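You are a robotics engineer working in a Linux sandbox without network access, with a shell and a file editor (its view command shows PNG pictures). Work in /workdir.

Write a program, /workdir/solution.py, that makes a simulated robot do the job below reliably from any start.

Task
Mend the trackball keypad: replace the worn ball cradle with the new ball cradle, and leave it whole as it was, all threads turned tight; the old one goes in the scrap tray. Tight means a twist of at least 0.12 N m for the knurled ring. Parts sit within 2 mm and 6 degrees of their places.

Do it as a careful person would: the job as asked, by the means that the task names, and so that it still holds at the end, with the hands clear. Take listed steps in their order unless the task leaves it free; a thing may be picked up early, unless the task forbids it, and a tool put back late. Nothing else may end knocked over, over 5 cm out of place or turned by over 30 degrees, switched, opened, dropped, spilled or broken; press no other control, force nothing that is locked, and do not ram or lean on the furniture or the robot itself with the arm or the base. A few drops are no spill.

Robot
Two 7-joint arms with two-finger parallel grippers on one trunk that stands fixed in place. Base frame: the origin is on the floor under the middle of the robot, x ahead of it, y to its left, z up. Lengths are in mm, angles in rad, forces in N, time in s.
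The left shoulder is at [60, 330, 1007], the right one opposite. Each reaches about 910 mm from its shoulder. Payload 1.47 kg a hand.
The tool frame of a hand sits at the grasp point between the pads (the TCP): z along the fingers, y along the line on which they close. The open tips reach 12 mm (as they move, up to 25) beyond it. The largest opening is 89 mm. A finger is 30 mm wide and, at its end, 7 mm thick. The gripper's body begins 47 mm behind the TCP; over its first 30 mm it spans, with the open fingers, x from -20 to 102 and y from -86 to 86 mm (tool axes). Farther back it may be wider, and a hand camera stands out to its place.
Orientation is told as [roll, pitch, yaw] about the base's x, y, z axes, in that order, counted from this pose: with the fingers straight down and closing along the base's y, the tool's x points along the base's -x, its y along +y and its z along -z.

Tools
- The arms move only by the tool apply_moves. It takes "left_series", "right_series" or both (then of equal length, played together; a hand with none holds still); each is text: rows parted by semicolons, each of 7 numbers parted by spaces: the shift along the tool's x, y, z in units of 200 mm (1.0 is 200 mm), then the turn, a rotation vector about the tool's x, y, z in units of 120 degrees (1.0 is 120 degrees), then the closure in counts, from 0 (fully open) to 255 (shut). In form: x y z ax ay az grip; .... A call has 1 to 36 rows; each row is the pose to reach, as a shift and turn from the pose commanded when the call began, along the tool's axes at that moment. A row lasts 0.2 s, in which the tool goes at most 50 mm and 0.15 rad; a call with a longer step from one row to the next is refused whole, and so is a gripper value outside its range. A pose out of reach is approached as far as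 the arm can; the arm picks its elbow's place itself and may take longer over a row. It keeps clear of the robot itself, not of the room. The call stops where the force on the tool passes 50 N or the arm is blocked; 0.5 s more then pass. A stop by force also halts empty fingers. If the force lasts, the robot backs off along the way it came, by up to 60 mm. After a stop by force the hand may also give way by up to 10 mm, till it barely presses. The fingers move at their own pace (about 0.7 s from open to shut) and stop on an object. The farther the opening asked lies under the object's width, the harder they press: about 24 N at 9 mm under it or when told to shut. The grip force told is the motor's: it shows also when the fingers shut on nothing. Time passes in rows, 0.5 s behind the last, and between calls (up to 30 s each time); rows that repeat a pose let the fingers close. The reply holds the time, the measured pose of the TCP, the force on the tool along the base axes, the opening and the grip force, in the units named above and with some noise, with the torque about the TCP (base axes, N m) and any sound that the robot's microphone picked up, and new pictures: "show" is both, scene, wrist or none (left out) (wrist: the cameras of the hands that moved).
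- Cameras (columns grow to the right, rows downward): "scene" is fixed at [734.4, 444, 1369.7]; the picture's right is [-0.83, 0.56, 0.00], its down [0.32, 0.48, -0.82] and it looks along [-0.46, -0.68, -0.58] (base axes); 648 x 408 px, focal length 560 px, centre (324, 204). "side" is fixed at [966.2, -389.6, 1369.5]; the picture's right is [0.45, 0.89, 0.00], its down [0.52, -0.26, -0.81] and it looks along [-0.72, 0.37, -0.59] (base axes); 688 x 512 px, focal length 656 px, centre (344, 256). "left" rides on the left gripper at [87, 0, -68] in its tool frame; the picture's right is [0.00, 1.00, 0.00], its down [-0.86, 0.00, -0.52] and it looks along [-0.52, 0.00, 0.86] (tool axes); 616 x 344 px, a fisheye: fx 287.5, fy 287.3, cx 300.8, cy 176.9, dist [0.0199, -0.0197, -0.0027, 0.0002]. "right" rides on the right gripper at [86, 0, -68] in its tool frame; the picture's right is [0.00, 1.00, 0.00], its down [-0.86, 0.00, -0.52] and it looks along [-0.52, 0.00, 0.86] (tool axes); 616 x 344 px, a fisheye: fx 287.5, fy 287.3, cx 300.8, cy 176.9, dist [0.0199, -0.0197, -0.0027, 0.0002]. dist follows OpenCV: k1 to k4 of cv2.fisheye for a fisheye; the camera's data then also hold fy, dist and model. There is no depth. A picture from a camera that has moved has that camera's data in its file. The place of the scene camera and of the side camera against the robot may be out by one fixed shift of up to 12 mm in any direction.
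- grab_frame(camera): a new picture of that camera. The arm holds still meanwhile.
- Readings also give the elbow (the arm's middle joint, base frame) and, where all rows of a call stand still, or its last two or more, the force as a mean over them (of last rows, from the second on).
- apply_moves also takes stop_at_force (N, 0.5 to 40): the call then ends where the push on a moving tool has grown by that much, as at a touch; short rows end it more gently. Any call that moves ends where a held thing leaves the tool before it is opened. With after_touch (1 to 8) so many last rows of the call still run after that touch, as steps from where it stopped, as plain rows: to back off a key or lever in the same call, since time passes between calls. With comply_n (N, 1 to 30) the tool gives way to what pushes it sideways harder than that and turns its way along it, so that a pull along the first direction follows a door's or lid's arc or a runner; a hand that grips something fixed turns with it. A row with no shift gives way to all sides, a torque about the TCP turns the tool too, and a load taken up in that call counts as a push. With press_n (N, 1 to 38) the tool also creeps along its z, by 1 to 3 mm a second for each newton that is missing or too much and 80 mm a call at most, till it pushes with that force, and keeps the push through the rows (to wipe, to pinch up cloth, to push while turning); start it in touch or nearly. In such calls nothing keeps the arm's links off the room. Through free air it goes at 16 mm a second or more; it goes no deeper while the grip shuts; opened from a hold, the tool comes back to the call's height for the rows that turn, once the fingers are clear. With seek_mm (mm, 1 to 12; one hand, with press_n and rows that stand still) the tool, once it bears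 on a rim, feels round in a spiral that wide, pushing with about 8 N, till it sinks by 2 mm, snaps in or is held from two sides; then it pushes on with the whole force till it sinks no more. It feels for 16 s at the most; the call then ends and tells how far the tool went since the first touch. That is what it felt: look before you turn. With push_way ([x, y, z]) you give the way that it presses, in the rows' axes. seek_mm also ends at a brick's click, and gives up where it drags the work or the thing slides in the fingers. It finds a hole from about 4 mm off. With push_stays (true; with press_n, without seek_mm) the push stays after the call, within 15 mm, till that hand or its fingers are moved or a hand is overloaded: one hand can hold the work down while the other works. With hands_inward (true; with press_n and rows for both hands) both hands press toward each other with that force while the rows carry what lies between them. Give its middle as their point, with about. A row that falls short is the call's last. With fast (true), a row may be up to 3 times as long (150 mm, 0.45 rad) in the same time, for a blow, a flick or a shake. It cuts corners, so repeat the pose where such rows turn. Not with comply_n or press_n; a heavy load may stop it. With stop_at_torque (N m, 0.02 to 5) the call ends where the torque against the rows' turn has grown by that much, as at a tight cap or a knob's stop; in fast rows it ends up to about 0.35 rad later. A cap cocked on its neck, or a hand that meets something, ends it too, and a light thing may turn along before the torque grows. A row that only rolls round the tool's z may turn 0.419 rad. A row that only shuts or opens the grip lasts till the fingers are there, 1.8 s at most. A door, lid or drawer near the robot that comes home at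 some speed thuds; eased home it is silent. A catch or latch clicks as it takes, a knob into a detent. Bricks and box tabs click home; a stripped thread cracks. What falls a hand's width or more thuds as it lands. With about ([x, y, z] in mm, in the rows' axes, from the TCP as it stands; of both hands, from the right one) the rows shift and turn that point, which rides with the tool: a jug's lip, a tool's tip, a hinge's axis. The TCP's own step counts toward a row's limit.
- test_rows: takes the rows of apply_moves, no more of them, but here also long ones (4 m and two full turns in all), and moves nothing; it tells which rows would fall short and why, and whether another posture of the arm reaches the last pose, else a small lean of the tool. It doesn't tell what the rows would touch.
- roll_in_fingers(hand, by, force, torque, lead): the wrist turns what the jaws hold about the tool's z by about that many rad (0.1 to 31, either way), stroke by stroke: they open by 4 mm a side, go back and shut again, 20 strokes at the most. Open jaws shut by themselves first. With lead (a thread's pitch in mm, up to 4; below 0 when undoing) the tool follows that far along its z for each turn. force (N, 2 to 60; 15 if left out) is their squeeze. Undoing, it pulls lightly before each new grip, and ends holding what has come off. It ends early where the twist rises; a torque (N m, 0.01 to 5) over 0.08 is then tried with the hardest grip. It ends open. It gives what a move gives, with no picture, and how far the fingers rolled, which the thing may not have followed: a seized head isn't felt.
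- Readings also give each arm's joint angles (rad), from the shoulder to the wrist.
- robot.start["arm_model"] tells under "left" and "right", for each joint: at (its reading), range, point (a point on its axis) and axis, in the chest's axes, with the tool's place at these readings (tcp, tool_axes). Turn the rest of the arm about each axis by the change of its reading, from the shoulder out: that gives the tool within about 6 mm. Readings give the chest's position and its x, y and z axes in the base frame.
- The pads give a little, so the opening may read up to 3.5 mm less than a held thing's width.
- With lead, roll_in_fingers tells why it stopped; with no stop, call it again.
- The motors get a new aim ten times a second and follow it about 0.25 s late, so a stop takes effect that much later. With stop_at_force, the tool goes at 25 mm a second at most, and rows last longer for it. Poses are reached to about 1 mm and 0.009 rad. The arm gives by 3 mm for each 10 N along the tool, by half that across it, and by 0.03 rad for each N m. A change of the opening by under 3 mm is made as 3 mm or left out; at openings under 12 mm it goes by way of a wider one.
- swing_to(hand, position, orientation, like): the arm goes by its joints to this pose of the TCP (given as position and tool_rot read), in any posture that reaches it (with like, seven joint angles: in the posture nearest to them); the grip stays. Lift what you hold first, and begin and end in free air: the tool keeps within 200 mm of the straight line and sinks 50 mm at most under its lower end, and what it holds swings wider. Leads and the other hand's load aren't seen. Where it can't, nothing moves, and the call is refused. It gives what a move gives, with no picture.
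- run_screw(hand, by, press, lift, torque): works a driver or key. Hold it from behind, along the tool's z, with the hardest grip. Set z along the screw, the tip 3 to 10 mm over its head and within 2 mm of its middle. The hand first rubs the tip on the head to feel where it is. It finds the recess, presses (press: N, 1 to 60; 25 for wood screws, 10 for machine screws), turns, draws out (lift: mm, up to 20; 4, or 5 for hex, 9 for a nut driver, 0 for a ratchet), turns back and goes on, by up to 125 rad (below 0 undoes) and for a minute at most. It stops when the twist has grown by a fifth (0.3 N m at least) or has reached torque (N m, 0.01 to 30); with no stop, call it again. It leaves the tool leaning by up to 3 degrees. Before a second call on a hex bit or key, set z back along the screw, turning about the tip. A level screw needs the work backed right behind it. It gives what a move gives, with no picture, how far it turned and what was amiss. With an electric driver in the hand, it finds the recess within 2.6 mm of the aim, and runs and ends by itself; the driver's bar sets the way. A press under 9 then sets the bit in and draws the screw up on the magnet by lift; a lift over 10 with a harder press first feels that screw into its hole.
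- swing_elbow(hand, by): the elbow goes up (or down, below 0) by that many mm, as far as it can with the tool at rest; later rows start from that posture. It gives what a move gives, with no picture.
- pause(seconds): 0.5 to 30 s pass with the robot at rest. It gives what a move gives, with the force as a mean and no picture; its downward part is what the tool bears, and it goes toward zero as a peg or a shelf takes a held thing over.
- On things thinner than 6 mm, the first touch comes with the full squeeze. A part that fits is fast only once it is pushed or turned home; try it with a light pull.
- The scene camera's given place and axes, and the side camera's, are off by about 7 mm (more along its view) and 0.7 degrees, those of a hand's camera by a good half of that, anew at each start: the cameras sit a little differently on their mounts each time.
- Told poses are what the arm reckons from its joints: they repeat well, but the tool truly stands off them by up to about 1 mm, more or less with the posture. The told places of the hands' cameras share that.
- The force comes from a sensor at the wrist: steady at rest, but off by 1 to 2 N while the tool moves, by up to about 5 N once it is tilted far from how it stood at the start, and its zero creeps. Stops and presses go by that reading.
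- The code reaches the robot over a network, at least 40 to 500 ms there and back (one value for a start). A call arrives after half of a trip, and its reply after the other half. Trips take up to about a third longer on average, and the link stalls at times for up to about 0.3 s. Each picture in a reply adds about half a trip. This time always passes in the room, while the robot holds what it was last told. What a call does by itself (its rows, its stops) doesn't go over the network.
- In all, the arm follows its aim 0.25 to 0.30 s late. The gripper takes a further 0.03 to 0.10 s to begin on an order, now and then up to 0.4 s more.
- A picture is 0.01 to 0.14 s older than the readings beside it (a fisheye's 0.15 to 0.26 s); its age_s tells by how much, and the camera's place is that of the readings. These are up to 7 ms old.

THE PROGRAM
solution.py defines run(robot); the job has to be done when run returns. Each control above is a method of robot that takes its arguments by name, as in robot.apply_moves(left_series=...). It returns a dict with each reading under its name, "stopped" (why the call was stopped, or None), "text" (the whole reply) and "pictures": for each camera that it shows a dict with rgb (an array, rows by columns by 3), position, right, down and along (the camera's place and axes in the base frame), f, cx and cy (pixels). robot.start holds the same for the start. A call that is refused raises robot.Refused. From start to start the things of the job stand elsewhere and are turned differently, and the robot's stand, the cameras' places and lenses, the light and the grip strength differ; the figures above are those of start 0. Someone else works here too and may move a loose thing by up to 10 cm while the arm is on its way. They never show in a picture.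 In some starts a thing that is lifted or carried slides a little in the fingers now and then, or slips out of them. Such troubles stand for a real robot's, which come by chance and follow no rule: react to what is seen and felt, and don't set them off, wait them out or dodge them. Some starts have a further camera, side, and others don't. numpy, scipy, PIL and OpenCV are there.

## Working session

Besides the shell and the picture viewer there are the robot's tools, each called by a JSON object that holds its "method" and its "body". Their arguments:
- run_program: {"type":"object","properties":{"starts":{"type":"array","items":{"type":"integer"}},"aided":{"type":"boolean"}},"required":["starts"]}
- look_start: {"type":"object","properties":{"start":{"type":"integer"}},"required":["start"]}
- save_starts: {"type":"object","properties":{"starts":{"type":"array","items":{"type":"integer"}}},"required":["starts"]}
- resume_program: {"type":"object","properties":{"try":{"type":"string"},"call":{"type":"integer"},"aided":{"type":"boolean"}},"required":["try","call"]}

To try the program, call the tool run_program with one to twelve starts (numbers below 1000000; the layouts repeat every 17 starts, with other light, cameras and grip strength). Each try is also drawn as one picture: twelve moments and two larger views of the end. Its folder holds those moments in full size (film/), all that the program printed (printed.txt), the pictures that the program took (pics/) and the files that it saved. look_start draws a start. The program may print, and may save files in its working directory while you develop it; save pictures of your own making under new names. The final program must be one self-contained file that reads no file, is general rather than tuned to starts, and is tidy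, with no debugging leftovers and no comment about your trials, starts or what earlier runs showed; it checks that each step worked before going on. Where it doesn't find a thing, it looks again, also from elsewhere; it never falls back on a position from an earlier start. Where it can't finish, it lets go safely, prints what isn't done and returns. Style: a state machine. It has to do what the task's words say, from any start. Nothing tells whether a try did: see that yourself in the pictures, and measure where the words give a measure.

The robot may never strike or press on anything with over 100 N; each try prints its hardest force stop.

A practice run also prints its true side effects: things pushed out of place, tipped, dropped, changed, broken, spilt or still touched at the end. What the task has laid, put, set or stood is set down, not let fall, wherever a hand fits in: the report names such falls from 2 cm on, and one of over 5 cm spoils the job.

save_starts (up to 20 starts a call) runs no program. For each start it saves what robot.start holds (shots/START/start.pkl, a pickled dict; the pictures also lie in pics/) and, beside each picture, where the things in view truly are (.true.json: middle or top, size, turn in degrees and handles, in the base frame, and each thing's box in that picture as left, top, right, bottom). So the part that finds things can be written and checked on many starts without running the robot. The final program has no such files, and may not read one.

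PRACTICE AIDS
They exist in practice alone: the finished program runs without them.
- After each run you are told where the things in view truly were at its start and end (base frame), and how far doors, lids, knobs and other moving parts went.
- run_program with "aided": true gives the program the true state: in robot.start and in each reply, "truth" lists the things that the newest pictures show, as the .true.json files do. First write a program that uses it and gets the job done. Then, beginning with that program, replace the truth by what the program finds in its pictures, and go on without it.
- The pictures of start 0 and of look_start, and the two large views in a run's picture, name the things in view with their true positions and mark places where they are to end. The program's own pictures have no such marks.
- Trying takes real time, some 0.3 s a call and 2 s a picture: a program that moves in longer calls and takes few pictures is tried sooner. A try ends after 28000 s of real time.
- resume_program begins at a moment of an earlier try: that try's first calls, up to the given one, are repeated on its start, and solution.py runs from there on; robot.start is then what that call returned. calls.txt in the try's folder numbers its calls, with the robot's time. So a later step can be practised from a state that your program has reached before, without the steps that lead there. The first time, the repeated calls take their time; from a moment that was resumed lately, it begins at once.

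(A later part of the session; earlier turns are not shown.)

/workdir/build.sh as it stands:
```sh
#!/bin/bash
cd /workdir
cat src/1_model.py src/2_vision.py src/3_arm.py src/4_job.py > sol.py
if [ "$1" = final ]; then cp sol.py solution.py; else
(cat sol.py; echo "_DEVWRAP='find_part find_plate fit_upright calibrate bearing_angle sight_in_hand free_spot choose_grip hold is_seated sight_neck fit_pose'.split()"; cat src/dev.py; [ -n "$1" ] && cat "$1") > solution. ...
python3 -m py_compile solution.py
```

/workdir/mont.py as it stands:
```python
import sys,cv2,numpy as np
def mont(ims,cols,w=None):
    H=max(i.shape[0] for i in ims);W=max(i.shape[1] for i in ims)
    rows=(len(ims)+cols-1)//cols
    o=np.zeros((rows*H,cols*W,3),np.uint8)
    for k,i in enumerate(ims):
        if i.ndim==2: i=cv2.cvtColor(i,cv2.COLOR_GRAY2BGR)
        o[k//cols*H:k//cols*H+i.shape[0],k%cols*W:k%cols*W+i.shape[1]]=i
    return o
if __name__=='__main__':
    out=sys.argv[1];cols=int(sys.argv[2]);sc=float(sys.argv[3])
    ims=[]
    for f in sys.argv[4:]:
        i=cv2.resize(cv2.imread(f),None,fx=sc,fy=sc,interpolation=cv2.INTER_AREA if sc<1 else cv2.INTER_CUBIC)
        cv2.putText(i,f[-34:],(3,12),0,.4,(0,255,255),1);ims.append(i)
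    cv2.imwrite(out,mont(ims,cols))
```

```bash
cd /workdir && cat src/4_job.py
```

```text
# ---------------------------------------------------------------------------------------------
# The job
# ---------------------------------------------------------------------------------------------

ASIDE, NECK = "a free spot on the bench", "the keypad's neck"
STEPS = ((RING, ASIDE), (COLLAR, ASIDE), (BALL, PARTS_DISH), (WORN_CRADLE, SCRAP_TRAY),
         (NEW_CRADLE, NECK), (BALL, NECK), (COLLAR, NECK), (RING, NECK))
TRIES = 8                   # for each step

# Heights over the bench
CARRY = 42.0                # of a carried part's foot
OVER_STACK = 66.0           # the same where it passes the ball
TRAVEL = 76.0               # of empty fingertips
OVERVIEW = 210.0
PARKED = 300.0

# Offsets from the aim that are tried in turn when a part catches on a rim
PROBES = [np.zeros(3)] * 2 + [radius * np.array([np.cos(angle), np.sin(angle), 0])
                              for radius in (0.9, 1.7) for angle in np.radians([0, 180, 60, 240, 120, 300])]


class Repair:
    """The state machine. Each state is a method that returns the next one."""

    def __init__(self, robot):
        self.robot = robot
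        self.arms = [Arm(robot, "right"), Arm(robot, "left")]
        self.bench, self.bench_felt = BENCH_GUESS, False
        self.plates = {}                                # plate: (x, y, yaw)
        self.neck = None                                # the neck's axis, at the bench's height
        self.stack = [WORN_CRADLE, BALL, COLLAR, RING]  # what is on the neck
        self.loose = {}                                 # part: where its foot was last known
        self.screwed = True
        self.steps = list(STEPS)
        self.failures = 0
        self.spot = self.place_yaw = self.lean = self.glance = None

    def run(self):
        state = self.survey
        while state:
            try:
                state = state()
            except (Trouble, self.robot.Refused) as trouble:
                print(f"{state.__name__}: {trouble}")
                self.failures += 1
                if state == self.give_up:
                    return
                state = self.recover if self.failures < TRIES else self.give_up

    # States

    def survey(self):
        """Find the keypad, and feel the height of the bench."""
        first_views = [arm.view(self.robot.start["pictures"][arm.name]) for arm in self.arms]
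        self.park(self.arms[1])
        for view in first_views if not self.failures else ():
            self.note_plate(KEYPAD, find_plate(view, KEYPAD, view.eye + [200, 0, 0], 400, self.bench))
        if KEYPAD not in self.plates:
            self.search_plate(KEYPAD)
        arm = self.arm
        spot = self.free_spot(self.overview(self.neck), self.neck, [arm])
        arm.opening = 48.0
        axes = attitude(arm.yaw_at(spot))
        self.travel(at_height(spot, self.bench + 60), axes)
        if arm.move(spot + 10 * UP, step=5, stop_at_force=3):
            arm.move(arm.aim + 4 * UP)
        if not arm.feel(-50):
            raise Trouble("the bench wasn't felt")
        self.bench, self.bench_felt = arm.point[2] - tip_excess(arm.width), True
        self.neck[2] = self.bench
        return self.plan

    def plan(self):
        """Choose what comes next."""
        if not self.steps:
            return self.inspect if self.screwed else self.tighten
        return self.unscrew if self.screwed and self.steps[0][0] is RING else self.fetch

    def unscrew(self):
        """Undo the ring stroke by stroke, till a light pull shows that it is free."""
        arm, (low, high), lean = self.take_ring_station()
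        turn = 0.0
        while turn < 30:
            rise = min(turn * THREAD_PITCH / (2 * np.pi), RING.seat - RING_TIGHT)
            self.regrip_ring(RING_TIGHT + rise, low, lean)
            lead = (high - low) * THREAD_PITCH / (2 * np.pi)
            arm.move(arm.aim + lead * UP, attitude(high, lean), turn_step=0.13 if turn else 0.06)
            turn += high - low
            if turn > 12:
                start = arm.aim
                if not arm.feel(5, force=2.5):
                    arm.move(start, step=FEEL, stop_at_force=2)
                    arm.release()
                    self.screwed = False
                    return self.plan
                arm.move(start, step=2)
        raise Trouble("the ring doesn't come off")

    def fetch(self):
        """Look at where the part is to go, then find it and take it."""
        part, goal = self.steps[0]
        if part not in self.stack and part not in self.loose:
            self.search_part(part)
        source = self.neck if part in self.stack else self.loose[part]
        self.spot = None
        if goal is ASIDE:
            self.use(self.best_arm(source))
            target = self.spot = self.free_spot(self.overview(source), source, [self.arm])
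        else:
            if goal is not NECK and goal not in self.plates:
                self.search_plate(goal)
            target = self.neck if goal is NECK else self.plates[goal]
            both = self.best_arm(source, target)
            self.use(both or self.best_arm(source))
            if not both:
                target = self.spot = self.free_spot(self.overview(source), source, self.arms)
            elif goal is NECK:
                target = self.sight_neck()
        foot, view = self.sight_part(part)
        yaw, self.place_yaw, self.lean = self.choose_grip(part, foot, view, target, goal)
        self.grasp(part, foot, yaw)
        return self.insert if goal is NECK and self.spot is None else self.set_down

    def set_down(self):
        """Carry the held part to its free spot or its tray, and set it down there."""
        arm, (part, goal) = self.arm, self.steps[0]
        axes = attitude(self.place_yaw, self.lean)
        if self.spot is not None:
            target = self.spot
            self.check_hold(self.carry(target, axes))
        else:
            for _ in range(3):
                target = at_height(self.plates[goal], self.bench + goal.floor)
                view = self.carry(target, axes)
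                if not self.note_plate(goal, find_plate(view, goal, target, 130, self.bench)):
                    del self.plates[goal]
                    raise Trouble(f"the {goal.name} has gone")
                if gap(self.plates[goal], target) < 15:
                    break
            target = at_height(self.plates[goal], target[2])
            self.check_hold(view)
        self.lower(target, axes)
        if self.spot is not None and goal is not ASIDE:
            return self.plan
        return self.verify

    def insert(self):
        """Carry the held part to the neck and feel it into its seat."""
        arm, part = self.arm, self.steps[0][0]
        axes = attitude(self.place_yaw, self.lean)
        seat = self.neck + part.seat * UP
        view = self.carry(seat, axes)
        keypad = find_plate(view, KEYPAD, self.plates[KEYPAD], 30, self.bench)
        if keypad is None or gap(self.neck_of(keypad), self.neck) > 7:
            raise Trouble("the keypad has been moved")
        if abs(self.check_hold(view)) > np.radians(4):
            raise Trouble(f"the {part.name} has tilted in the fingers")
        hand = seat - axes @ arm.foot_in_hand
        height = min(part.entry + 2, arm.foot[2] - seat[2])
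        if arm.move(hand + height * UP, axes, step=3, stop_at_force=3):
            raise Trouble(f"the {part.name} met something over its seat")
        for probe in PROBES:
            arm.align(hand + probe + height * UP, axes)
            arm.feel(-height - 2.5)
            height = arm.foot[2] - seat[2]
            if height < 1.8:
                arm.release()
                return self.verify
            arm.move(arm.aim + 2 * UP, step=1)
            height += 2
        raise Trouble(f"the {part.name} doesn't go into its seat")

    def verify(self):
        """See that the part has ended where it was to go."""
        part, goal = self.steps[0]
        foot, view = self.sight_part(part) if goal is not NECK else (None, None)
        if goal is NECK:
            if not self.is_seated(part, part.seat):
                raise Trouble(f"the {part.name} doesn't sit right")
            self.stack.append(part)
            del self.loose[part]
        elif goal is not ASIDE and not self.is_in(goal, foot, view):
            raise Trouble(f"the {part.name} isn't in the {goal.name}")
        self.steps.pop(0)
        self.failures = 0
        return self.plan

    def tighten(self):
        """Run the ring down its thread, then creep on till the wrist reads the twist aimed at."""
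        arm, (low, high), lean = self.take_ring_station()
        lead = THREAD_PITCH / (2 * np.pi)
        turn, met = 0.0, False
        while not met:
            if turn > 32:
                raise Trouble("the ring doesn't get tight")
            height = max(RING.seat - turn * lead, RING_TIGHT)
            self.regrip_ring(height, high, lean)
            met = arm.move(arm.aim - (high - low) * lead * UP, attitude(low, lean),
                           turn_step=0.13 if turn < 8 and not self.failures else 0.05, stop_at_torque=0.1)
            turn += high - low
        rest = self.regrip_ring(RING_TIGHT, high, lean)
        twists = [0.0]
        for yaw in np.arange(high, high - 0.8, -0.03)[1:]:
            arm.move(arm.aim, attitude(yaw, lean))
            twists.append(arm.twist - rest)
            if min(twists[-2:]) >= AIM_TWIST or twists[-1] > 1.4 * AIM_TWIST:
                break
        arm.release()
        if min(twists[-2:]) < TIGHT_TWIST:
            raise Trouble("the ring doesn't hold its twist")
        if not self.is_seated(RING, RING_TIGHT):
            raise Trouble("the ring is tight before it is down")
        print(f"The ring is tight at {twists[-1]:.2f} N m.")
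        self.screwed, self.failures = True, 0
        return self.plan

    def inspect(self):
        """See that the worn cradle is still in the scrap tray, and take the hands away."""
        self.use(self.best_arm(self.loose[WORN_CRADLE]))
        foot, view = self.sight_part(WORN_CRADLE)
        if not self.is_in(SCRAP_TRAY, foot, view):
            self.steps.append((WORN_CRADLE, SCRAP_TRAY))
            return self.plan
        self.park(self.arm)
        print("The keypad is mended, and the worn cradle is in the scrap tray.")
        return None

    def recover(self):
        """Get back to an empty, raised hand."""
        self.let_go()
        return self.plan if self.bench_felt else self.survey

    def give_up(self):
        for part, goal in self.steps:
            print(f"Not done: the {part.name} to {getattr(goal, 'name', goal)}.")
        if self.steps or not self.screwed:
            print("Not done: tightening the ring on the mended keypad.")
        else:
            print("Not done: the last look at the scrap tray.")
        self.let_go()
        self.park(self.arm)
        return None

    # What is known of the bench

    def neck_of(self, keypad):
        return at_height(keypad[:2] + turned(NECK_AT, keypad[2]), self.bench)

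    def note_plate(self, plate, place):
        if place is not None:
            self.plates[plate] = place
            if plate is KEYPAD:
                self.neck = self.neck_of(place)
        return place is not None

    def on_plate(self, plate, places):
        """Places in a plate's own axes, and how far they are beyond its edge."""
        place = self.plates[plate]
        own = turned(places[..., :2] - place[:2], -place[2])
        return own, np.max(np.abs(own) - plate.half, axis=-1)

    def support(self, places, part=None):
        """Height of what is under these places, for a finger, or for the middle of a part."""
        heights = np.zeros(places.shape[:-1])
        for plate in self.plates:
            own, beyond = self.on_plate(plate, places)
            heights[beyond < 0] = plate.rim
            heights[beyond < -TRAY_WALL] = plate.floor
            if plate is KEYPAD:
                heights[on_keys(own)] = KEYS[2]
        heights[gap(places, self.neck) < NECK_RADIUS] = part.seat if part else COLLAR.seat
        if not part:
            for other, foot in self.loose.items():
                heights[gap(places, foot) < other.radius] = foot[2] - self.bench + other.height
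        return self.bench + heights

    def is_in(self, tray, foot, view):
        self.note_plate(tray, find_plate(view, tray, foot, 60, self.bench))
        return tray in self.plates and self.on_plate(tray, foot)[1] < -15

    def free_spot(self, view, near, arms):
        """The nearest bare spot that has room for a part and the fingers, and that these arms reach.
        It lies no deeper than the neck, which keeps the hand off what stands behind the keypad."""
        step = 4.0
        places = with_height(grid(near, 340, step), self.bench)
        bare = view.sample(view.mask("wood") * view.clear, view.pixels(places)) > 0.4
        room = cv2.distanceTransform(np.pad(np.uint8(bare), 1), cv2.DIST_L2, 5)[1:-1, 1:-1] * step
        good = (places[..., 0] < self.neck[0] + 10) & (gap(places, self.neck) > 105)
        for arm in arms:
            good &= arm.reaches(places + (TRAVEL + 10) * UP, STRAIGHT_DOWN)
        for foot in self.loose.values():
            good &= gap(places, foot) > 95
        good &= room > 42
        if not good.any():
            raise Trouble("there is no free spot on the bench")
        cost = np.where(good, gap(places, near) + 6 * np.maximum(62 - room, 0), np.inf)
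        return places[np.unravel_index(np.argmin(cost), cost.shape)]

    # Choosing arms and grips

    def best_arm(self, *places):
        """The arm that works best at all these places, or None if no arm reaches them all."""
        costs = {}
        for arm in self.arms:
            lean = arm.lean_for(*[(at_height(place, self.bench + TRAVEL + 5), arm.yaw_at(place, 0.5))
                                  for place in places])
            if lean is not None:
                costs[arm] = lean + 0.12 * (arm is not self.arms[0]) + 0.05 * (arm is not self.arm)
        if not costs and len(places) == 1:
            raise Trouble("a thing lies out of reach")
        return min(costs, key=costs.get, default=None)

    def use(self, arm):
        """Go on with this arm, its camera calibrated and the other arm out of its way."""
        if arm is not self.arm:
            self.park(self.arm)
            self.arm = arm
        if not arm.calibrated:
            self.calibrate_camera()

    def choose_grip(self, part, foot, view, target, goal):
        """Yaw at the grasp, yaw at the target and lean, so that the fingers have room at both
        and the new cradle's bearings end as the worn one's were."""
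        arm, choices = self.arm, []
        to_plate = self.spot is None and goal is not NECK
        bearings = bearing_angle(view, foot) if part is NEW_CRADLE and self.spot is None else None
        swings = np.arange(SWING[0], SWING[1] + 0.01, 0.05)
        place_yaws = np.array([arm.yaw_at(target, swing) for swing in swings])
        for swing in swings:
            yaw = arm.yaw_at(foot, swing)
            cost = swing + 0.5 * self.crowding(part, foot, yaw, view)
            place_costs = swings.copy()
            if bearings is not None:
                place_costs += 20 * np.abs(wrap(bearings + place_yaws - yaw - self.plates[KEYPAD][2], 2 * np.pi / 3))
            if to_plate:
                place_costs += 3 * np.abs(wrap(place_yaws + np.pi / 2 - self.plates[goal][2], np.pi))
            place_yaw = place_yaws[np.argmin(place_costs)]
            top = OVER_STACK + part.grip
            lean = arm.lean_for((at_height(foot, self.bench + top), yaw),
                                (at_height(target, self.bench + top), place_yaw))
            if lean is not None:
                choices.append((cost + place_costs.min() + 4 * lean, yaw, place_yaw, lean))
        if not choices:
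            raise Trouble(f"no grip on the {part.name} reaches its goal")
        return min(choices)[1:]

    def crowding(self, part, foot, yaw, view):
        """How much stands where the open fingers come down round a part."""
        if part in self.stack:
            return 0.0
        pads = np.array([(x, side * (part.radius + y)) for x in (-16, 0, 16) for y in (3, 9, 16) for side in (-1, 1)])
        places = foot[:2] + turned(pads, yaw)
        crowding = np.sum(self.support(places) > foot[2] + part.grip - 1.5)
        if foot[2] < self.bench + 2:
            pixels = view.pixels(with_height(places, self.bench)[None])
            crowding += 0.2 * np.sum(view.sample((1 - view.mask("wood")) * view.clear, pixels))
        return crowding

    # Looking

    def viewpoint(self, place, height, swing=SWING[0]):
        """A pose over a place, drawn toward the shoulder as far as the reach demands."""
        arm, point = self.arm, at_height(place, self.bench + height)
        inward = unit(at_height(arm.shoulder - point, 0))
        yaw = arm.yaw_at(point, swing)
        while arm.lean_for((point, yaw)) is None:
            point = point + 10 * inward
        return point, attitude(yaw, arm.lean_for((point, yaw)))

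    def close_up(self, place, height=TRAVEL, swing=SWING[0]):
        self.arm.opening = max(self.arm.opening, 66.0)
        return self.travel(*self.viewpoint(place, height, swing), look=True)

    def overview(self, place):
        """A view from high up, on the robot's side of a place."""
        depth = place[0] if self.neck is None else min(place[0], self.neck[0])
        return self.close_up((max(depth - 70, 330), place[1]), OVERVIEW)

    def sweep(self, around):
        """Overviews of more and more of the bench, starting at a place."""
        for shift in (0, -120, 120, -300, 300, -480, 480):
            place = np.array([around[0], np.clip(around[1] + shift, -560, 560)])
            if self.arm.side * place[1] < -230:
                self.park(self.arm)
                self.arm = self.arms[self.arm is self.arms[0]]
            yield self.overview(place)

    def search_plate(self, plate):
        for view in self.sweep(self.neck if self.neck is not None else (430, -50)):
            if self.note_plate(plate, find_plate(view, plate, view.eye + [170, 0, 0], 360, self.bench)):
                return
        raise Trouble(f"the {plate.name} isn't to be seen")

    def search_part(self, part):
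        for view in self.sweep(self.loose.get(part, self.neck)):
            foot = find_part(view, part, view.eye + [150, 0, 0], 340, lambda xy: self.support(xy, part))
            if foot is not None:
                self.loose[part] = foot
                return
        raise Trouble(f"the {part.name} isn't to be seen")

    def sight_keypad(self):
        """A close view of the neck, taken again if the keypad isn't where it was."""
        for _ in range(4):
            expected = self.neck
            view = self.close_up(expected)
            if not self.note_plate(KEYPAD, find_plate(view, KEYPAD, self.plates[KEYPAD], 120, self.bench)):
                self.search_plate(KEYPAD)
            elif gap(self.neck, expected) < 20:
                return view
        raise Trouble("the keypad isn't where it was seen")

    def sight_neck(self):
        """Measure the neck's axis by what stands on it."""
        self.glance = self.sight_keypad()
        stack = [part for part in self.stack if self.screwed or part is not RING]
        arcs = stack_edges(stack)
        if RING in self.stack and not self.screwed:
            arcs = arcs[:-1] + raised(RING.shown, RING.seat)
        neck, sharpness = fit_upright(self.glance, arcs, self.neck, 10)
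        if sharpness < 1.0:
            raise Trouble("the neck doesn't look as it should")
        self.neck = neck
        return neck

    def sight_part(self, part):
        """The part's foot, measured from close over it, and that view."""
        if part in self.stack:
            return self.sight_neck() + part.seat * UP, self.glance
        for _ in range(4):
            expected = self.loose[part]
            view = self.close_up(expected, max(expected[2] - self.bench + part.height + 22, 50))
            foot = find_part(view, part, expected, 130, lambda xy: self.support(xy, part))
            if foot is None:
                self.search_part(part)
            else:
                self.loose[part] = foot
                if gap(foot, expected) < 8:
                    return foot, view
        raise Trouble(f"the {part.name} isn't where it was seen")

    def is_seated(self, part, height):
        """Whether the part stands upright on the neck's axis at this height."""
        seat = self.neck + height * UP
        foot, sharpness = fit_upright(self.close_up(seat), part.shown, seat, 6)
        return sharpness > 1.0 and gap(foot, seat) < 2.0

    def calibrate_camera(self):
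        """Find the camera's true mount from views of the neck with the hand turned and shifted."""
        self.sight_keypad()
        stations = (((0, 0), TRAVEL, SWING[0]), ((0, 0), TRAVEL, 0.9), ((0, 0), TRAVEL, SWING[1]),
                    ((-30, 0), 170, SWING[1]), ((-30, 60), 170, SWING[0]), ((-30, -60), 170, SWING[0]),
                    ((0, 0), TRAVEL + 25, SWING[0]))
        views = [self.close_up(self.neck[:2] + shift, height, swing) for shift, height, swing in stations]
        mount, neck, misfit = calibrate(views, stack_edges(self.stack), self.neck)
        if misfit > 2.0:
            raise Trouble("the views of the keypad don't agree")
        self.arm.mount, self.arm.calibrated, self.neck = mount, True, neck

    def check_hold(self, view):
        """Follow a slide of the held part. Returns by how much it has tilted."""
        arm = self.arm
        foot, tilt = arm.sight_in_hand(view)
        if np.linalg.norm(foot - arm.foot_in_hand) > 1.5:
            arm.foot_in_hand = foot
        return tilt

    # Handling

    def travel(self, point, axes, look=False):
        """Take the hand to a pose, up and over what stands on the bench."""
        arm = self.arm
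        floor = self.bench + TRAVEL
        if arm.aim[2] < floor - 3 and (gap(arm.aim, point) > 8 or np.abs(axes - arm.aim_axes).max() > 0.1):
            arm.move(at_height(arm.aim, floor), step=20)
        points = [at_height(point, max(point[2], min(floor, arm.aim[2]))), point]
        if arm.aim[2] < point[2] and gap(arm.aim, point) <= 8:
            points.insert(0, at_height(arm.aim, min(point[2], floor)))
        return arm.look(points, axes) if look else arm.move(points, axes)

    def park(self, arm):
        point = np.array([310.0, arm.side * 470.0, self.bench + PARKED])
        if arm.aim[2] < self.bench + TRAVEL:
            arm.move(at_height(arm.aim, self.bench + TRAVEL), step=20)
        over = at_height(arm.aim + 0.3 * (point - arm.aim), max(arm.aim[2], self.bench + OVERVIEW))
        over[0] = min(arm.aim[0] - 60, 420)
        arm.move([over, point], attitude(arm.yaw_at(point)))

    def grip_point(self, part, foot, lean):
        """Where the hand goes to hold a part, with the fingers' lowest corner clear of its support."""
        return foot + (part.grip + tip_excess(part.held) + 12 * np.sin(lean)) * UP

    def grasp(self, part, foot, yaw):
        arm, axes = self.arm, attitude(yaw, self.lean)
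        point = self.grip_point(part, foot, self.lean)
        arm.opening = part.held + 13
        self.travel(at_height(point, max(foot[2] + part.height + 10, arm.aim[2])), axes)
        if arm.move(point, step=5, stop_at_force=4):
            raise Trouble(f"the fingers met something beside the {part.name}")
        if not arm.squeeze(part):
            raise Trouble(f"the fingers didn't find the {part.name}")
        arm.hold(part, foot)
        if part in self.stack:
            self.stack.remove(part)
        self.loose[part] = foot
        if arm.move(arm.aim + (part.entry + 2) * UP, step=2.5, stop_at_force=6):
            raise Trouble(f"the {part.name} sticks")

    def carry_height(self, place):
        near_ball = BALL in self.stack and gap(place, self.neck) < 90
        return self.bench + (OVER_STACK if near_ball else CARRY)

    def carry(self, target, axes):
        """Carry the held part low over the bench to above a target. Returns the view from there."""
        arm = self.arm
        start = arm.foot
        arm.move(arm.aim + max(self.carry_height(start) - start[2], 0) * UP, step=10)
        line = np.linspace(start, target, int(gap(start, target) / 15) + 2)
        feet = np.array([at_height(place, self.carry_height(place)) for place in line])
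        try:
            return arm.look(feet - axes @ arm.foot_in_hand, axes, step=20)
        finally:
            self.loose[self.steps[0][0]] = at_height(arm.point, self.bench)

    def lower(self, target, axes):
        """Set the held part down by touch."""
        arm, part = self.arm, self.arm.part
        hand = target - axes @ arm.foot_in_hand
        arm.move(at_height(hand, arm.aim[2]), axes, step=10)
        if not arm.move(hand + 5 * UP, step=4, stop_at_force=3):
            arm.feel(-12)
        if arm.foot[2] > target[2] + 6:
            raise Trouble(f"something is in the way of the {part.name}")
        self.loose[part] = at_height(arm.foot, target[2])
        arm.release()

    def let_go(self):
        """Set down what the hand holds on a free spot, or open it where it is, and raise it."""
        arm = self.arm
        if arm.part:
            start = arm.foot
            arm.move(arm.aim + max(self.carry_height(start) - start[2], 0) * UP, step=3)
            spot = self.free_spot(self.travel(at_height(arm.aim - [40, 0, 0], self.bench + 130), arm.aim_axes, True),
                                  start, [arm])
            axes = attitude(arm.yaw_at(spot), self.lean)
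            self.carry(spot, axes)
            self.lower(spot, axes)
        elif arm.opening < arm.width - 3:
            arm.release()
        arm.move(at_height(arm.aim, max(arm.aim[2], self.bench + TRAVEL)), step=10)

    def take_ring_station(self):
        """Measure the neck and stand over it. Returns the arm, its span of yaw and its lean."""
        self.use(self.best_arm(self.neck))
        arm, neck = self.arm, self.sight_neck()
        span = sorted(arm.yaw_at(neck, swing) for swing in SWING)
        lean = arm.lean_for(*[(neck + 35 * UP, yaw) for yaw in span])
        if lean is None:
            raise Trouble("the ring lies out of reach")
        return arm, span, lean

    def regrip_ring(self, height, yaw, lean):
        """Take the ring afresh at this yaw. Returns the twist that the wrist read while open."""
        arm = self.arm
        point, axes = self.grip_point(RING, self.neck + height * UP, lean), attitude(yaw, lean)
        arm.set_opening(RING.held + 10)
        if arm.aim[2] > point[2] + 10:
            arm.move(at_height(point, self.bench + TRAVEL), axes)
            if arm.move(point, step=5, stop_at_force=4):
                raise Trouble("the fingers met something beside the ring")
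        else:
            arm.move(point, axes)
        rest = arm.twist
        if not arm.squeeze(RING):
            raise Trouble("the fingers didn't find the ring")
        return rest


def run(robot):
    Repair(robot).run()
```

```bash
cd /workdir && cat src/dev.py; cat t4.py; cat show.py
```

```text
# ---- development wrapper (not part of the final program) ----
import pickle, time as _time, traceback
_F=open('log.txt','w'); _P=[]; _T={}; _S={'state':'','n':0}
def _log(*a): print(*a,file=_F,flush=True)
def _fmt(x):
    if isinstance(x,(Part,Plate)): return x.name
    if isinstance(x,np.ndarray): return str(np.round(x,2).tolist()) if x.size<9 else '..'
    if isinstance(x,(float,np.floating)): return '%.2f'%x
    if isinstance(x,(tuple,list)): return '..' if x and isinstance(x[0],(Arc,View)) else '('+' '.join(map(_fmt,x))+')'
    if x is None or isinstance(x,(bool,int,str,np.bool_)): return str(x)
    return getattr(x,'__name__','.')
def _wrap(owner,name,state=False):
    f=owner[name] if isinstance(owner,dict) else getattr(owner,name)
    def g(*a,**k):
        if state:
            _S['state']=name; st=a[0].steps
            _log('==',name,st[0][0].name if st else '',a[0].arm.name,'call',_S['n'],'t',a[0].arm.reading['time'])
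        try: r=f(*a,**k)
        except Trouble as e:
            if state: _log('!! TROUBLE',e,'call',_S['n'])
            raise
        if not state: _log('  ',name,' '.join(_fmt(x) for x in a if not isinstance(x,(View,Repair,Arm))),'->',_fmt(r))
        return r
    g.__name__=name
    if isinstance(owner,dict): owner[name]=g
    else: setattr(owner,name,g)
for _n in 'survey unscrew fetch set_down insert verify tighten inspect recover give_up'.split(): _wrap(Repair,_n,True)
for _n in _DEVWRAP: 
    for _o in (Repair,Arm,globals()):
        if (_n in _o if isinstance(_o,dict) else hasattr(_o,_n)): _wrap(_o,_n); break
_av=Arm.view
def _view(self,picture):
    v=_av(self,picture)
    _P.append(dict(picture,cam=self.name,tag='%s%d'%(_S['state'],_S['n']),mount=self.mount.copy(),screens=v.screens,point=self.point,axes=self.axes,part=self.part and self.part.name,foot=self.foot if self.part else None,truth=dict(_T)))
    _log('   pic',len(_P)-1); return v
Arm.view=_view
class _Rec:
    def __init__(s,r): s.r=r; s.start=r.start; s.Refused=r.Refused; s.note(r.start)
    def note(s,r):
        for x in r.get('truth') or []:
            n=x['name']
            if n in('trackball keypad','ball cradle','worn ball cradle','tracking ball','ball collar','knurled ring','scrap tray','parts dish'):
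                v=(x['centre'],x['yaw'],x['tilt'])
                if _T.get(n)!=v: _T[n]=v; _log('      TRUE',n,*v)
    def __getattr__(s,n):
        def f(**k):
            r=getattr(s.r,n)(**k); _S['n']+=1; s.note(r)
            h='left' if 'left_series' in k else 'right'
            if h+'_position' in r:
                _log('      #',_S['n'],h[0],r[h+'_position'],r[h+'_tool_rot'],'F',r[h+'_contact_force'],'Tz',r[h+'_wrist_torque'][2],'w',r[h+'_gripper_width'],(r['stopped'] or '')[:150].replace('the commanded pose now lies','|').split('|')[0],[l for l in r['text'].split('\n') if 'sound' in l or 'heard' in l] or '')
            return r
        return f
_run=run
def run(robot):
    try: _run(_Rec(robot))
    except Exception: _log(traceback.format_exc()); raise
    finally: pickle.dump(_P,open('pics.pkl','wb'))
from sol import *
import pickle,json,time
class R: pass
for s in range(17):
    d=pickle.load(open(f'shots/{s}/start.pkl','rb'));r=R();r.start=d
    o=[]
    for c in ('left','right'):
        a=Arm(r,c);v=a.view(d['pictures'][c]);th={t['name']:t for t in json.load(open(f'shots/{s}/pics/000_{c}.true.json'))['things']}
        for pl,n in((KEYPAD,'trackball keypad'),(SCRAP_TRAY,'scrap tray'),(PARTS_DISH,'parts dish')):
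            t0=time.time();p=find_plate(v,pl,v.eye+[200,0,0],400,800)
            o.append('%s:'%n[:1]+('-' if p is None else '%d/%d'%(gap(p,th[n]['centre']),np.degrees(wrap(p[2]-np.radians(th[n]['yaw']),2*np.pi if pl is KEYPAD else np.pi)))))
        t1=time.time();p=find_part(v,NEW_CRADLE,v.eye+[150,0,0],340,lambda xy:800+0*xy[:,0])
        o.append('c:'+('-' if p is None else '%d'%gap(p,th['ball cradle']['centre']))+' |')
    print(s,*o,round(t1-t0,2),round(time.time()-t1,2))
import pickle,sys,cv2,re
from mont import mont
ps=pickle.load(open(sys.argv[1]+'/pics.pkl','rb'))
pat=sys.argv[2];cols=int(sys.argv[3]);sc=float(sys.argv[4])
roi=list(map(int,sys.argv[5].split(','))) if len(sys.argv)>5 else None
ims=[]
for k,p in enumerate(ps):
    if re.search(pat,f"{k}:{p['cam']}:{p['tag']}"):
        i=p['rgb'][:,:,::-1]
        if roi: i=i[roi[1]:roi[3],roi[0]:roi[2]]
        i=cv2.resize(i,None,fx=sc,fy=sc,interpolation=cv2.INTER_AREA if sc<1 else cv2.INTER_CUBIC).copy()
        cv2.putText(i,f"{k}:{p['cam']}:{p['tag']}",(3,12),0,.45,(0,255,255),1);ims.append(i)
cv2.imwrite('v/a.png',mont(ims,cols))
```

```bash
cd /workdir && sed -i "s/o.append('%s:'%n\[:1\]+('-' if p is None else/o.append('%s:'%n[:1]+('-' if p is None else '?' if n not in th else/; s/o.append('c:'+('-' if p is None else/o.append('c:'+('-' if p is None else '?' if 'ball cradle' not in th else/" t4.py && ./build.sh && python3 t4.py
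```

```text
0 t:8/0 s:5/0 p:5/0 c:5 | t:5/0 s:7/0 p:7/0 c:247 | 0.06 0.09
1 t:2/1 s:1/2 p:3/0 c:404 | t:11/0 s:10/2 p:9/-1 c:6 | 0.06 0.08
2 t:- s:3/0 p:8/0 c:7 | t:- s:6/0 p:2/0 c:2 | 0.06 0.07
3 t:- s:11/0 p:- c:799 | t:- s:3/0 p:? c:3 | 0.06 0.1
4 t:- s:3/0 p:13/0 c:8 | t:- s:2/0 p:4/1 c:1 | 0.07 0.1
5 t:- s:2/0 p:7/0 c:2 | t:4/-2 s:2/0 p:1/0 c:0 | 0.06 0.08
6 t:2/0 s:3/0 p:- c:- | t:13/0 s:- p:13/0 c:10 | 0.06 0.09
7 t:3/0 s:0/0 p:4/0 c:1 | t:3/-2 s:2/0 p:4/0 c:3 | 0.07 0.08
8 t:8/0 s:7/0 p:5/0 c:7 | t:1/-1 s:2/0 p:4/0 c:3 | 0.06 0.07
9 t:- s:2/0 p:6/0 c:1 | t:- s:7/0 p:2/1 c:5 | 0.06 0.07
10 t:8/0 s:4/0 p:6/0 c:5 | t:- s:6/0 p:6/1 c:6 | 0.06 0.07
11 t:- s:3/0 p:- c:5 | t:- s:2/0 p:2/0 c:3 | 0.06 0.08
12 t:- s:7/0 p:7/0 c:4 | t:- s:11/0 p:6/0 c:5 | 0.06 0.08
13 t:- s:5/0 p:- c:8 | t:- s:- p:9/0 c:3 | 0.06 0.07
14 t:- s:6/0 p:- c:4 | t:12/-1 s:15/0 p:13/0 c:14 | 0.06 0.08
15 t:- s:4/0 p:- c:12 | t:- s:14/0 p:7/-90 c:6 | 0.06 0.08
16 t:4/0 s:1/0 p:6/0 c:3 | t:6/0 s:7/0 p:5/0 c:0 | 0.06 0.07
```

{"method": "run_program", "body": {"starts": [0], "aided": true}}

```text
start 0: the program ran to its end; ended at 329 s after 169 calls; force stops 0; side effects: none; picture: runs/010_start0/film.png
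truly, at the start (base frame, mm): trackball keypad middle [493.0, -129.0, 814.0], turned -102.0 degrees; ball cradle middle [619.0, -103.0, 808.0], turned -157.0 degrees; tracking ball middle [468.0, -185.0, 844.0], turned -102.0 degrees; ball collar middle [468.0, -185.0, 838.0], turned -102.0 degrees; knurled ring middle [468.0, -185.0, 825.0], turned -102.0 degrees; scrap tray inside top [485.0, 55.0, 804.0], turned -90.0 degrees; scrap tray middle [485.0, 55.0, 809.0], turned -90.0 degrees; electric screwdriver middle [545.0, 157.0, 808.0], turned -10.0 degrees; water jug middle [550.0, 340.0, 884.0], turned 90.0 degrees; switch opener lever middle [751.0, -140.0, 1016.0], turned to 60.0 degrees (shut 60.0, open 0.0); parts dish middle [580.0, -295.0, 809.0], turned -90.0 degrees; dummy spring middle [485.0, -495.0, 814.0], turned -90.0 degrees; rechargeable battery middle [770.0, 107.0, 811.0], turned -90.0 degrees; rechargeable battery middle [772.0, 70.0, 811.0], turned -91.0 degrees; battery tray middle [770.0, 70.0, 810.0], turned -90.0 degrees; rechargeable battery middle [770.0, 34.0, 811.0], turned -90.0 degrees
truly, at the end (base frame, mm): trackball keypad middle [493.0, -129.0, 814.0], turned -102.0 degrees; ball cradle middle [424.0, -23.0, 808.0], turned -139.0 degrees; tracking ball middle [580.0, -294.0, 821.0], turned -118.0 degrees; ball collar middle [476.0, -380.0, 812.0], turned -128.0 degrees; knurled ring middle [452.0, -289.0, 807.0], turned -89.0 degrees; worn ball cradle middle [487.0, 55.0, 812.0], turned -107.0 degrees; scrap tray inside top [485.0, 55.0, 804.0], turned -90.0 degrees; dummy spring middle [485.0, -495.0, 814.0], turned -90.0 degrees; water jug middle [550.0, 340.0, 884.0], turned 90.0 degrees; giant switch housing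 middle [485.0, -575.0, 812.0], turned -87.0 degrees; contact leaf middle [585.0, -531.0, 819.0], turned -90.0 degrees; light module middle [585.0, -581.0, 819.0], turned -90.0 degrees; slotted holder middle [585.0, -555.0, 806.0], turned -90.0 degrees; lamp plinth middle [540.0, -690.0, 810.0], turned -90.0 degrees
truly, parts that move: switch opener lever turns from 60 (shut) to 0 (open) degrees: 60 at the start, 60 to 60 on the way, 60 at the end
insert: the new ball cradle has tilted in the fingers
recover: there is no free spot on the bench
recover: there is no free spot on the bench
recover: there is no free spot on the bench
insert: the new ball cradle has tilted in the fingers
recover: there is no free spot on the bench
recover: there is no free spot on the bench
recover: there is no free spot on the bench
Not done: the new ball cradle to the keypad's neck.
Not done: the tracking ball to the keypad's neck.
Not done: the ball collar to the keypad's neck.
Not done: the knurled ring to the keypad's neck.
Not done: tightening the ring on the mended keypad.
```

```bash
cd /workdir && grep -v '^      #' runs/010_start0/log.txt | cut -c1-170 | head -230
```

```text
      TRUE trackball keypad [493.0, -129.0, 814.0] -102.0 0
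      TRUE ball cradle [619.0, -103.0, 808.0] -157.0 0
      TRUE tracking ball [468.0, -185.0, 844.0] -102.0 0
      TRUE ball collar [468.0, -185.0, 838.0] -102.0 0
      TRUE knurled ring [468.0, -185.0, 825.0] -102.0 0
      TRUE scrap tray [485.0, 55.0, 809.0] -90.0 0
      TRUE parts dish [580.0, -295.0, 809.0] -90.0 0
== survey knurled ring right call 0 t 0.0
   pic 0
   pic 1
   find_plate keypad [470.6, -293.8, 1157.8] 400 800.00 -> [489.1, -125.3, 4.49]
   find_plate keypad [600.0, 89.0, 1116.1] 400 800.00 -> [486.5, -134.5, 4.49]
   pic 2
   free_spot [461.31, -190.26, 800.0] (.) -> [461.31, -298.26, 800.0]
== unscrew knurled ring right call 5 t 13.9
   pic 3
   find_plate keypad [486.5, -134.5, 4.49] 120 800.04 -> [493.0, -124.5, 4.49]
   pic 4
   pic 5
   pic 6
   pic 7
   pic 8
   pic 9
   pic 10
   fit_upright .. [467.81, -180.26, 800.04] 16 -> ([464.44, -183.46, 800.04] 1.69)
   fit_upright .. [467.81, -180.26, 800.04] 16 -> ([466.44, -180.91, 800.04] 1.68)
   fit_upright .. [467.81, -180.26, 800.04] 16 -> ([470.32, -179.41, 800.04] 1.64)
   fit_upright .. [467.81, -180.26, 800.04] 16 -> ([468.2, -179.11, 800.04] 2.11)
   fit_upright .. [467.81, -180.26, 800.04] 16 -> ([463.48, -181.46, 800.04] 2.16)
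   fit_upright .. [467.81, -180.26, 800.04] 16 -> ([463.32, -183.55, 800.04] 2.19)
   fit_upright .. [467.81, -180.26, 800.04] 16 -> ([464.43, -182.5, 800.04] 1.83)
   fit_upright .. [469.36, -185.2, 800.04] 4 -> ([467.26, -184.25, 800.04] 2.27)
   fit_upright .. [469.36, -185.2, 800.04] 4 -> ([467.74, -183.69, 800.04] 2.16)
   fit_upright .. [469.36, -185.2, 800.04] 4 -> ([468.85, -184.01, 800.04] 2.14)
   fit_upright .. [469.36, -185.2, 800.04] 4 -> ([468.28, -184.83, 800.04] 2.35)
   fit_upright .. [469.36, -185.2, 800.04] 4 -> ([469.33, -185.41, 800.04] 2.43)
   fit_upright .. [469.36, -185.2, 800.04] 4 -> ([469.17, -185.05, 800.04] 2.41)
   fit_upright .. [469.36, -185.2, 800.04] 4 -> ([467.96, -184.51, 800.04] 2.34)
   fit_upright .. [468.47, -184.76, 800.04] 2 -> ([468.43, -184.72, 800.04] 2.16)
   fit_upright .. [468.47, -184.76, 800.04] 2 -> ([468.43, -184.77, 800.04] 2.05)
   fit_upright .. [468.47, -184.76, 800.04] 2 -> ([468.59, -184.84, 800.04] 2.05)
   fit_upright .. [468.47, -184.76, 800.04] 2 -> ([468.4, -184.52, 800.04] 2.32)
   fit_upright .. [468.47, -184.76, 800.04] 2 -> ([468.33, -184.08, 800.04] 2.35)
   fit_upright .. [468.47, -184.76, 800.04] 2 -> ([468.74, -184.89, 800.04] 2.40)
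   fit_upright .. [468.47, -184.76, 800.04] 2 -> ([468.76, -184.8, 800.04] 2.26)
   calibrate .. .. [467.81, -180.26, 800.04] -> ([-2.95, 3.79, -4.94, -0.01, 0.0, 0.01] [468.57, -184.73, 800.04] 0.33)
   pic 11
   find_plate keypad [493.0, -124.5, 4.49] 120 800.04 -> [498.0, -126.0, 4.49]
   fit_upright .. [472.81, -181.76, 800.04] 10 -> ([468.98, -185.13, 800.04] 2.26)
   sight_neck  -> [468.98, -185.13, 800.04]
      TRUE knurled ring [468.0, -185.0, 826.0] -28.0 0
      TRUE tracking ball [469.0, -185.0, 844.0] -102.0 0
      TRUE ball collar [469.0, -185.0, 838.0] -102.0 0
      TRUE knurled ring [469.0, -185.0, 826.0] -28.0 0
      TRUE knurled ring [469.0, -185.0, 826.0] 47.0 0
      TRUE knurled ring [469.0, -185.0, 826.0] 121.0 0
      TRUE knurled ring [469.0, -185.0, 827.0] -164.0 0
      TRUE knurled ring [469.0, -185.0, 827.0] -90.0 0
      TRUE knurled ring [469.0, -185.0, 828.0] -15.0 0
      TRUE knurled ring [469.0, -185.0, 828.0] 60.0 0
      TRUE knurled ring [469.0, -185.0, 828.0] 59.0 0
      TRUE knurled ring [469.0, -185.0, 828.0] 134.0 0
      TRUE knurled ring [469.0, -185.0, 829.0] -151.0 0
      TRUE knurled ring [469.0, -185.0, 829.0] -76.0 0
      TRUE knurled ring [469.0, -185.0, 833.0] -76.0 0
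      TRUE knurled ring [469.0, -185.0, 829.0] -76.0 0
== fetch knurled ring right call 59 t 128.4
   pic 12
   free_spot [468.98, -185.13, 800.04] (.) -> [452.98, -289.13, 800.04]
   pic 13
   find_plate keypad [498.0, -126.0, 4.49] 120 800.04 -> [498.0, -126.0, 4.49]
   fit_upright .. [472.81, -181.76, 800.04] 10 -> ([469.67, -184.7, 800.04] 2.27)
   sight_neck  -> [469.67, -184.7, 800.04]
   choose_grip knurled ring [469.67, -184.7, 822.34] [452.98, -289.13, 800.04] a free spot on the bench -> (0.09 -0.15 0.00)
      TRUE knurled ring [469.0, -185.0, 829.0] -75.0 0
   hold knurled ring [469.67, -184.7, 822.34] -> None
      TRUE ball collar [468.0, -185.0, 838.0] -101.0 0
      TRUE knurled ring [468.0, -185.0, 861.0] -75.0 0
== set_down knurled ring right call 66 t 142.1
      TRUE knurled ring [469.0, -184.0, 874.0] -75.0 0
      TRUE knurled ring [452.0, -289.0, 848.0] -89.0 0
   pic 14
   sight_in_hand  -> ([0.11, -0.0, 2.63] 0.00)
      TRUE knurled ring [453.0, -289.0, 812.0] -89.0 0
      TRUE knurled ring [453.0, -288.0, 807.0] -89.0 0
      TRUE knurled ring [452.0, -289.0, 807.0] -89.0 0
== verify knurled ring right call 72 t 153.5
   pic 15
   fit_upright .. [453.01, -288.74, 800.04] 5 -> ([452.74, -288.34, 800.04] 1.76)
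   find_part knurled ring [453.01, -288.74, 800.04] 130 <lambda> -> [452.74, -288.34, 800.04]
== fetch ball collar right call 73 t 155.0
   pic 16
   free_spot [469.67, -184.7, 800.04] (.) -> [477.67, -380.7, 800.04]
   pic 17
   find_plate keypad [498.0, -126.0, 4.49] 120 800.04 -> [498.0, -126.0, 4.49]
   fit_upright .. [472.81, -181.76, 800.04] 10 -> ([469.02, -184.13, 800.04] 2.41)
   sight_neck  -> [469.02, -184.13, 800.04]
   choose_grip ball collar [469.02, -184.13, 826.04] [477.67, -380.7, 800.04] a free spot on the bench -> (0.09 -0.37 0.00)
      TRUE tracking ball [469.0, -184.0, 844.0] -102.0 0
      TRUE ball collar [469.0, -184.0, 839.0] -102.0 1
   hold ball collar [469.02, -184.13, 826.04] -> None
      TRUE ball collar [468.0, -184.0, 854.0] -102.0 1
== set_down ball collar right call 80 t 167.3
      TRUE ball collar [469.0, -184.0, 879.0] -102.0 1
      TRUE ball collar [477.0, -381.0, 854.0] -129.0 1
      TRUE worn ball cradle [469.0, -184.0, 830.0] -102.0 0
   pic 18
   sight_in_hand  -> ([-2.18, 0.0, 10.3] 0.00)
      TRUE ball collar [476.0, -379.0, 854.0] -129.0 1
      TRUE ball collar [476.0, -379.0, 820.0] -129.0 1
      TRUE ball collar [476.0, -380.0, 813.0] -129.0 1
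      TRUE ball collar [476.0, -380.0, 812.0] -128.0 0
== verify ball collar right call 86 t 180.0
   pic 19
   fit_upright .. [474.03, -376.66, 800.04] 5 -> ([475.85, -379.23, 800.04] 2.24)
   fit_upright .. [378.03, -504.66, 800.04] 5 -> ([372.86, -500.48, 800.04] 0.83)
   fit_upright .. [354.03, -492.66, 800.04] 5 -> ([358.86, -493.17, 800.04] 0.81)
   find_part ball collar [478.03, -380.66, 800.04] 130 <lambda> -> [475.85, -379.23, 800.04]
== fetch tracking ball right call 87 t 181.5
   pic 20
   find_plate parts dish [484.94, -199.72, 1107.48] 360 800.04 -> None
   pic 21
   find_plate parts dish [485.0, -292.34, 1107.08] 360 800.04 -> [581.5, -295.34, 1.57]
   pic 22
   find_plate keypad [498.0, -126.0, 4.49] 120 800.04 -> [498.0, -126.0, 4.49]
   fit_upright .. [472.81, -181.76, 800.04] 10 -> ([469.44, -184.61, 800.04] 2.68)
   sight_neck  -> [469.44, -184.61, 800.04]
   choose_grip tracking ball [469.44, -184.61, 827.04] [581.5, -295.34, 1.57] parts dish -> (0.09 -0.18 0.00)
      TRUE tracking ball [469.0, -184.0, 844.0] -102.0 1
   hold tracking ball [469.44, -184.61, 827.04] -> None
      TRUE tracking ball [469.0, -184.0, 850.0] -102.0 1
== set_down tracking ball right call 95 t 195.7
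      TRUE tracking ball [469.0, -185.0, 859.0] -102.0 1
      TRUE tracking ball [581.0, -296.0, 859.0] -118.0 1
   pic 23
   find_plate parts dish [581.5, -295.34, 804.04] 130 800.04 -> [583.5, -295.34, 1.57]
   sight_in_hand  -> ([-2.45, 0.0, 19.17] 0.00)
      TRUE tracking ball [581.0, -295.0, 859.0] -118.0 1
      TRUE tracking ball [581.0, -294.0, 829.0] -118.0 1
      TRUE tracking ball [580.0, -295.0, 821.0] -118.0 1
      TRUE tracking ball [580.0, -294.0, 821.0] -118.0 1
== verify tracking ball right call 101 t 207.8
   pic 24
   fit_upright .. [579.59, -291.04, 804.04] 5 -> ([581.02, -292.9, 804.04] 2.90)
   find_part tracking ball [583.59, -295.04, 804.04] 130 <lambda> -> [581.02, -292.9, 804.04]
   find_plate parts dish [581.02, -292.9, 804.04] 60 800.04 -> [583.02, -294.4, 1.57]
== fetch worn ball cradle right call 102 t 209.3
   pic 25
   find_plate scrap tray [485.51, -199.91, 1106.7] 360 800.04 -> [487.51, 58.09, 1.57]
   pic 26
   find_plate keypad [498.0, -126.0, 4.49] 120 800.04 -> [498.0, -126.0, 4.49]
   fit_upright .. [472.81, -181.76, 800.04] 10 -> ([468.95, -184.64, 800.04] 1.97)
   sight_neck  -> [468.95, -184.64, 800.04]
   choose_grip worn ball cradle [468.95, -184.64, 822.04] [487.51, 58.09, 1.57] scrap tray -> (0.09 -0.01 0.00)
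      TRUE worn ball cradle [469.0, -185.0, 830.0] -101.0 0
   hold worn ball cradle [468.95, -184.64, 822.04] -> None
      TRUE worn ball cradle [469.0, -185.0, 837.0] -101.0 0
== set_down worn ball cradle right call 109 t 221.7
      TRUE worn ball cradle [469.0, -184.0, 850.0] -101.0 0
      TRUE worn ball cradle [487.0, 58.0, 850.0] -107.0 0
   pic 27
   find_plate scrap tray [487.51, 58.09, 804.04] 130 800.04 -> [487.51, 54.59, 1.57]
   sight_in_hand  -> ([-0.86, -0.0, 8.81] 0.03)
      TRUE worn ball cradle [487.0, 56.0, 850.0] -107.0 0
      TRUE worn ball cradle [488.0, 55.0, 817.0] -107.0 0
      TRUE worn ball cradle [487.0, 55.0, 812.0] -107.0 0
== verify worn ball cradle right call 115 t 234.6
   pic 28
   fit_upright .. [487.68, 54.66, 804.04] 5 -> ([487.52, 54.43, 804.04] 2.40)
   fit_upright .. [387.68, 146.66, 800.04] 5 -> ([384.47, 149.61, 800.04] 1.29)
   fit_upright .. [391.68, 126.66, 800.04] 5 -> ([388.49, 126.55, 800.04] 1.06)
   fit_upright .. [475.68, -41.34, 828.04] 5 -> ([476.0, -45.72, 828.04] 1.56)
   find_part worn ball cradle [487.68, 54.66, 804.04] 130 <lambda> -> [487.52, 54.43, 804.04]
   find_plate scrap tray [487.52, 54.43, 804.04] 60 800.04 -> [489.02, 57.43, 1.57]
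== fetch new ball cradle right call 117 t 237.9
   pic 29
   fit_upright .. [617.32, -103.49, 800.04] 5 -> ([618.41, -102.92, 800.04] 2.16)
   fit_upright .. [757.32, -135.49, 800.04] 5 -> ([754.94, -137.91, 800.04] 1.90)
   fit_upright .. [693.32, -515.49, 800.04] 5 -> ([695.82, -516.99, 800.04] 1.64)
   fit_upright .. [689.32, -487.49, 800.04] 5 -> ([693.84, -480.24, 800.04] 1.47)
   fit_upright .. [249.32, 104.51, 800.04] 5 -> ([243.23, 102.85, 800.04] 1.07)
   find_part new ball cradle [465.32, -199.49, 1107.1] 340 <lambda> -> [618.41, -102.92, 800.04]
   pic 30
   find_plate keypad [498.0, -126.0, 4.49] 120 800.04 -> [498.0, -126.0, 4.49]
   fit_upright .. [472.81, -181.76, 800.04] 10 -> ([468.74, -184.35, 800.04] 1.96)
   sight_neck  -> [468.74, -184.35, 800.04]
   pic 31
   fit_upright .. [618.41, -102.92, 800.04] 5 -> ([618.57, -102.7, 800.04] 2.14)
   find_part new ball cradle [618.41, -102.92, 800.04] 130 <lambda> -> [618.57, -102.7, 800.04]
   bearing_angle [618.57, -102.7, 800.04] -> -0.65
   choose_grip new ball cradle [618.57, -102.7, 800.04] [468.74, -184.35, 800.04] the keypad's neck -> (0.14 -1.01 0.00)
      TRUE ball cradle [619.0, -102.0, 808.0] -157.0 0
   hold new ball cradle [618.57, -102.7, 800.04] -> None
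      TRUE ball cradle [619.0, -102.0, 815.0] -157.0 0
== insert new ball cradle right call 125 t 252.7
      TRUE ball cradle [618.0, -102.0, 849.0] -157.0 0
      TRUE ball cradle [469.0, -184.0, 851.0] 137.0 0
   pic 32
   find_plate keypad [498.0, -126.0, 4.49] 30 800.04 -> [496.5, -131.0, 4.49]
   sight_in_hand  -> ([-2.26, 0.0, 8.87] -0.55)
!! TROUBLE the new ball cradle has tilted in the fingers call 127
== recover new ball cradle right call 127 t 257.2
      TRUE ball cradle [469.0, -184.0, 876.0] 137.0 1
      TRUE ball cradle [429.0, -185.0, 930.0] 137.0 0
   pic 33
!! TROUBLE there is no free spot on the bench call 130
== recover new ball cradle right call 130 t 260.9
      TRUE ball cradle [390.0, -184.0, 929.0] 137.0 0
   pic 34
!! TROUBLE there is no free spot on the bench call 132
== recover new ball cradle right call 132 t 263.4
      TRUE ball cradle [349.0, -184.0, 929.0] 137.0 0
   pic 35
!! TROUBLE there is no free spot on the bench call 134
== recover new ball cradle right call 134 t 265.9
      TRUE ball cradle [309.0, -184.0, 929.0] 137.0 0
   pic 36
   free_spot [350.39, -186.36, 921.13] (.) -> [426.39, -18.36, 800.04]
      TRUE ball cradle [424.0, -19.0, 849.0] -139.0 1
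   pic 37
      TRUE ball cradle [425.0, -18.0, 850.0] -139.0 1
      TRUE ball cradle [425.0, -19.0, 812.0] -139.0 1
      TRUE ball cradle [425.0, -19.0, 808.0] -139.0 1
      TRUE ball cradle [425.0, -19.0, 808.0] -139.0 0
== fetch new ball cradle right call 143 t 282.9
   pic 38
   find_plate keypad [498.0, -126.0, 4.49] 120 800.04 -> [498.0, -126.0, 4.49]
   fit_upright .. [472.81, -181.76, 800.04] 10 -> ([468.89, -184.67, 800.04] 1.96)
   sight_neck  -> [468.89, -184.67, 800.04]
   pic 39
```

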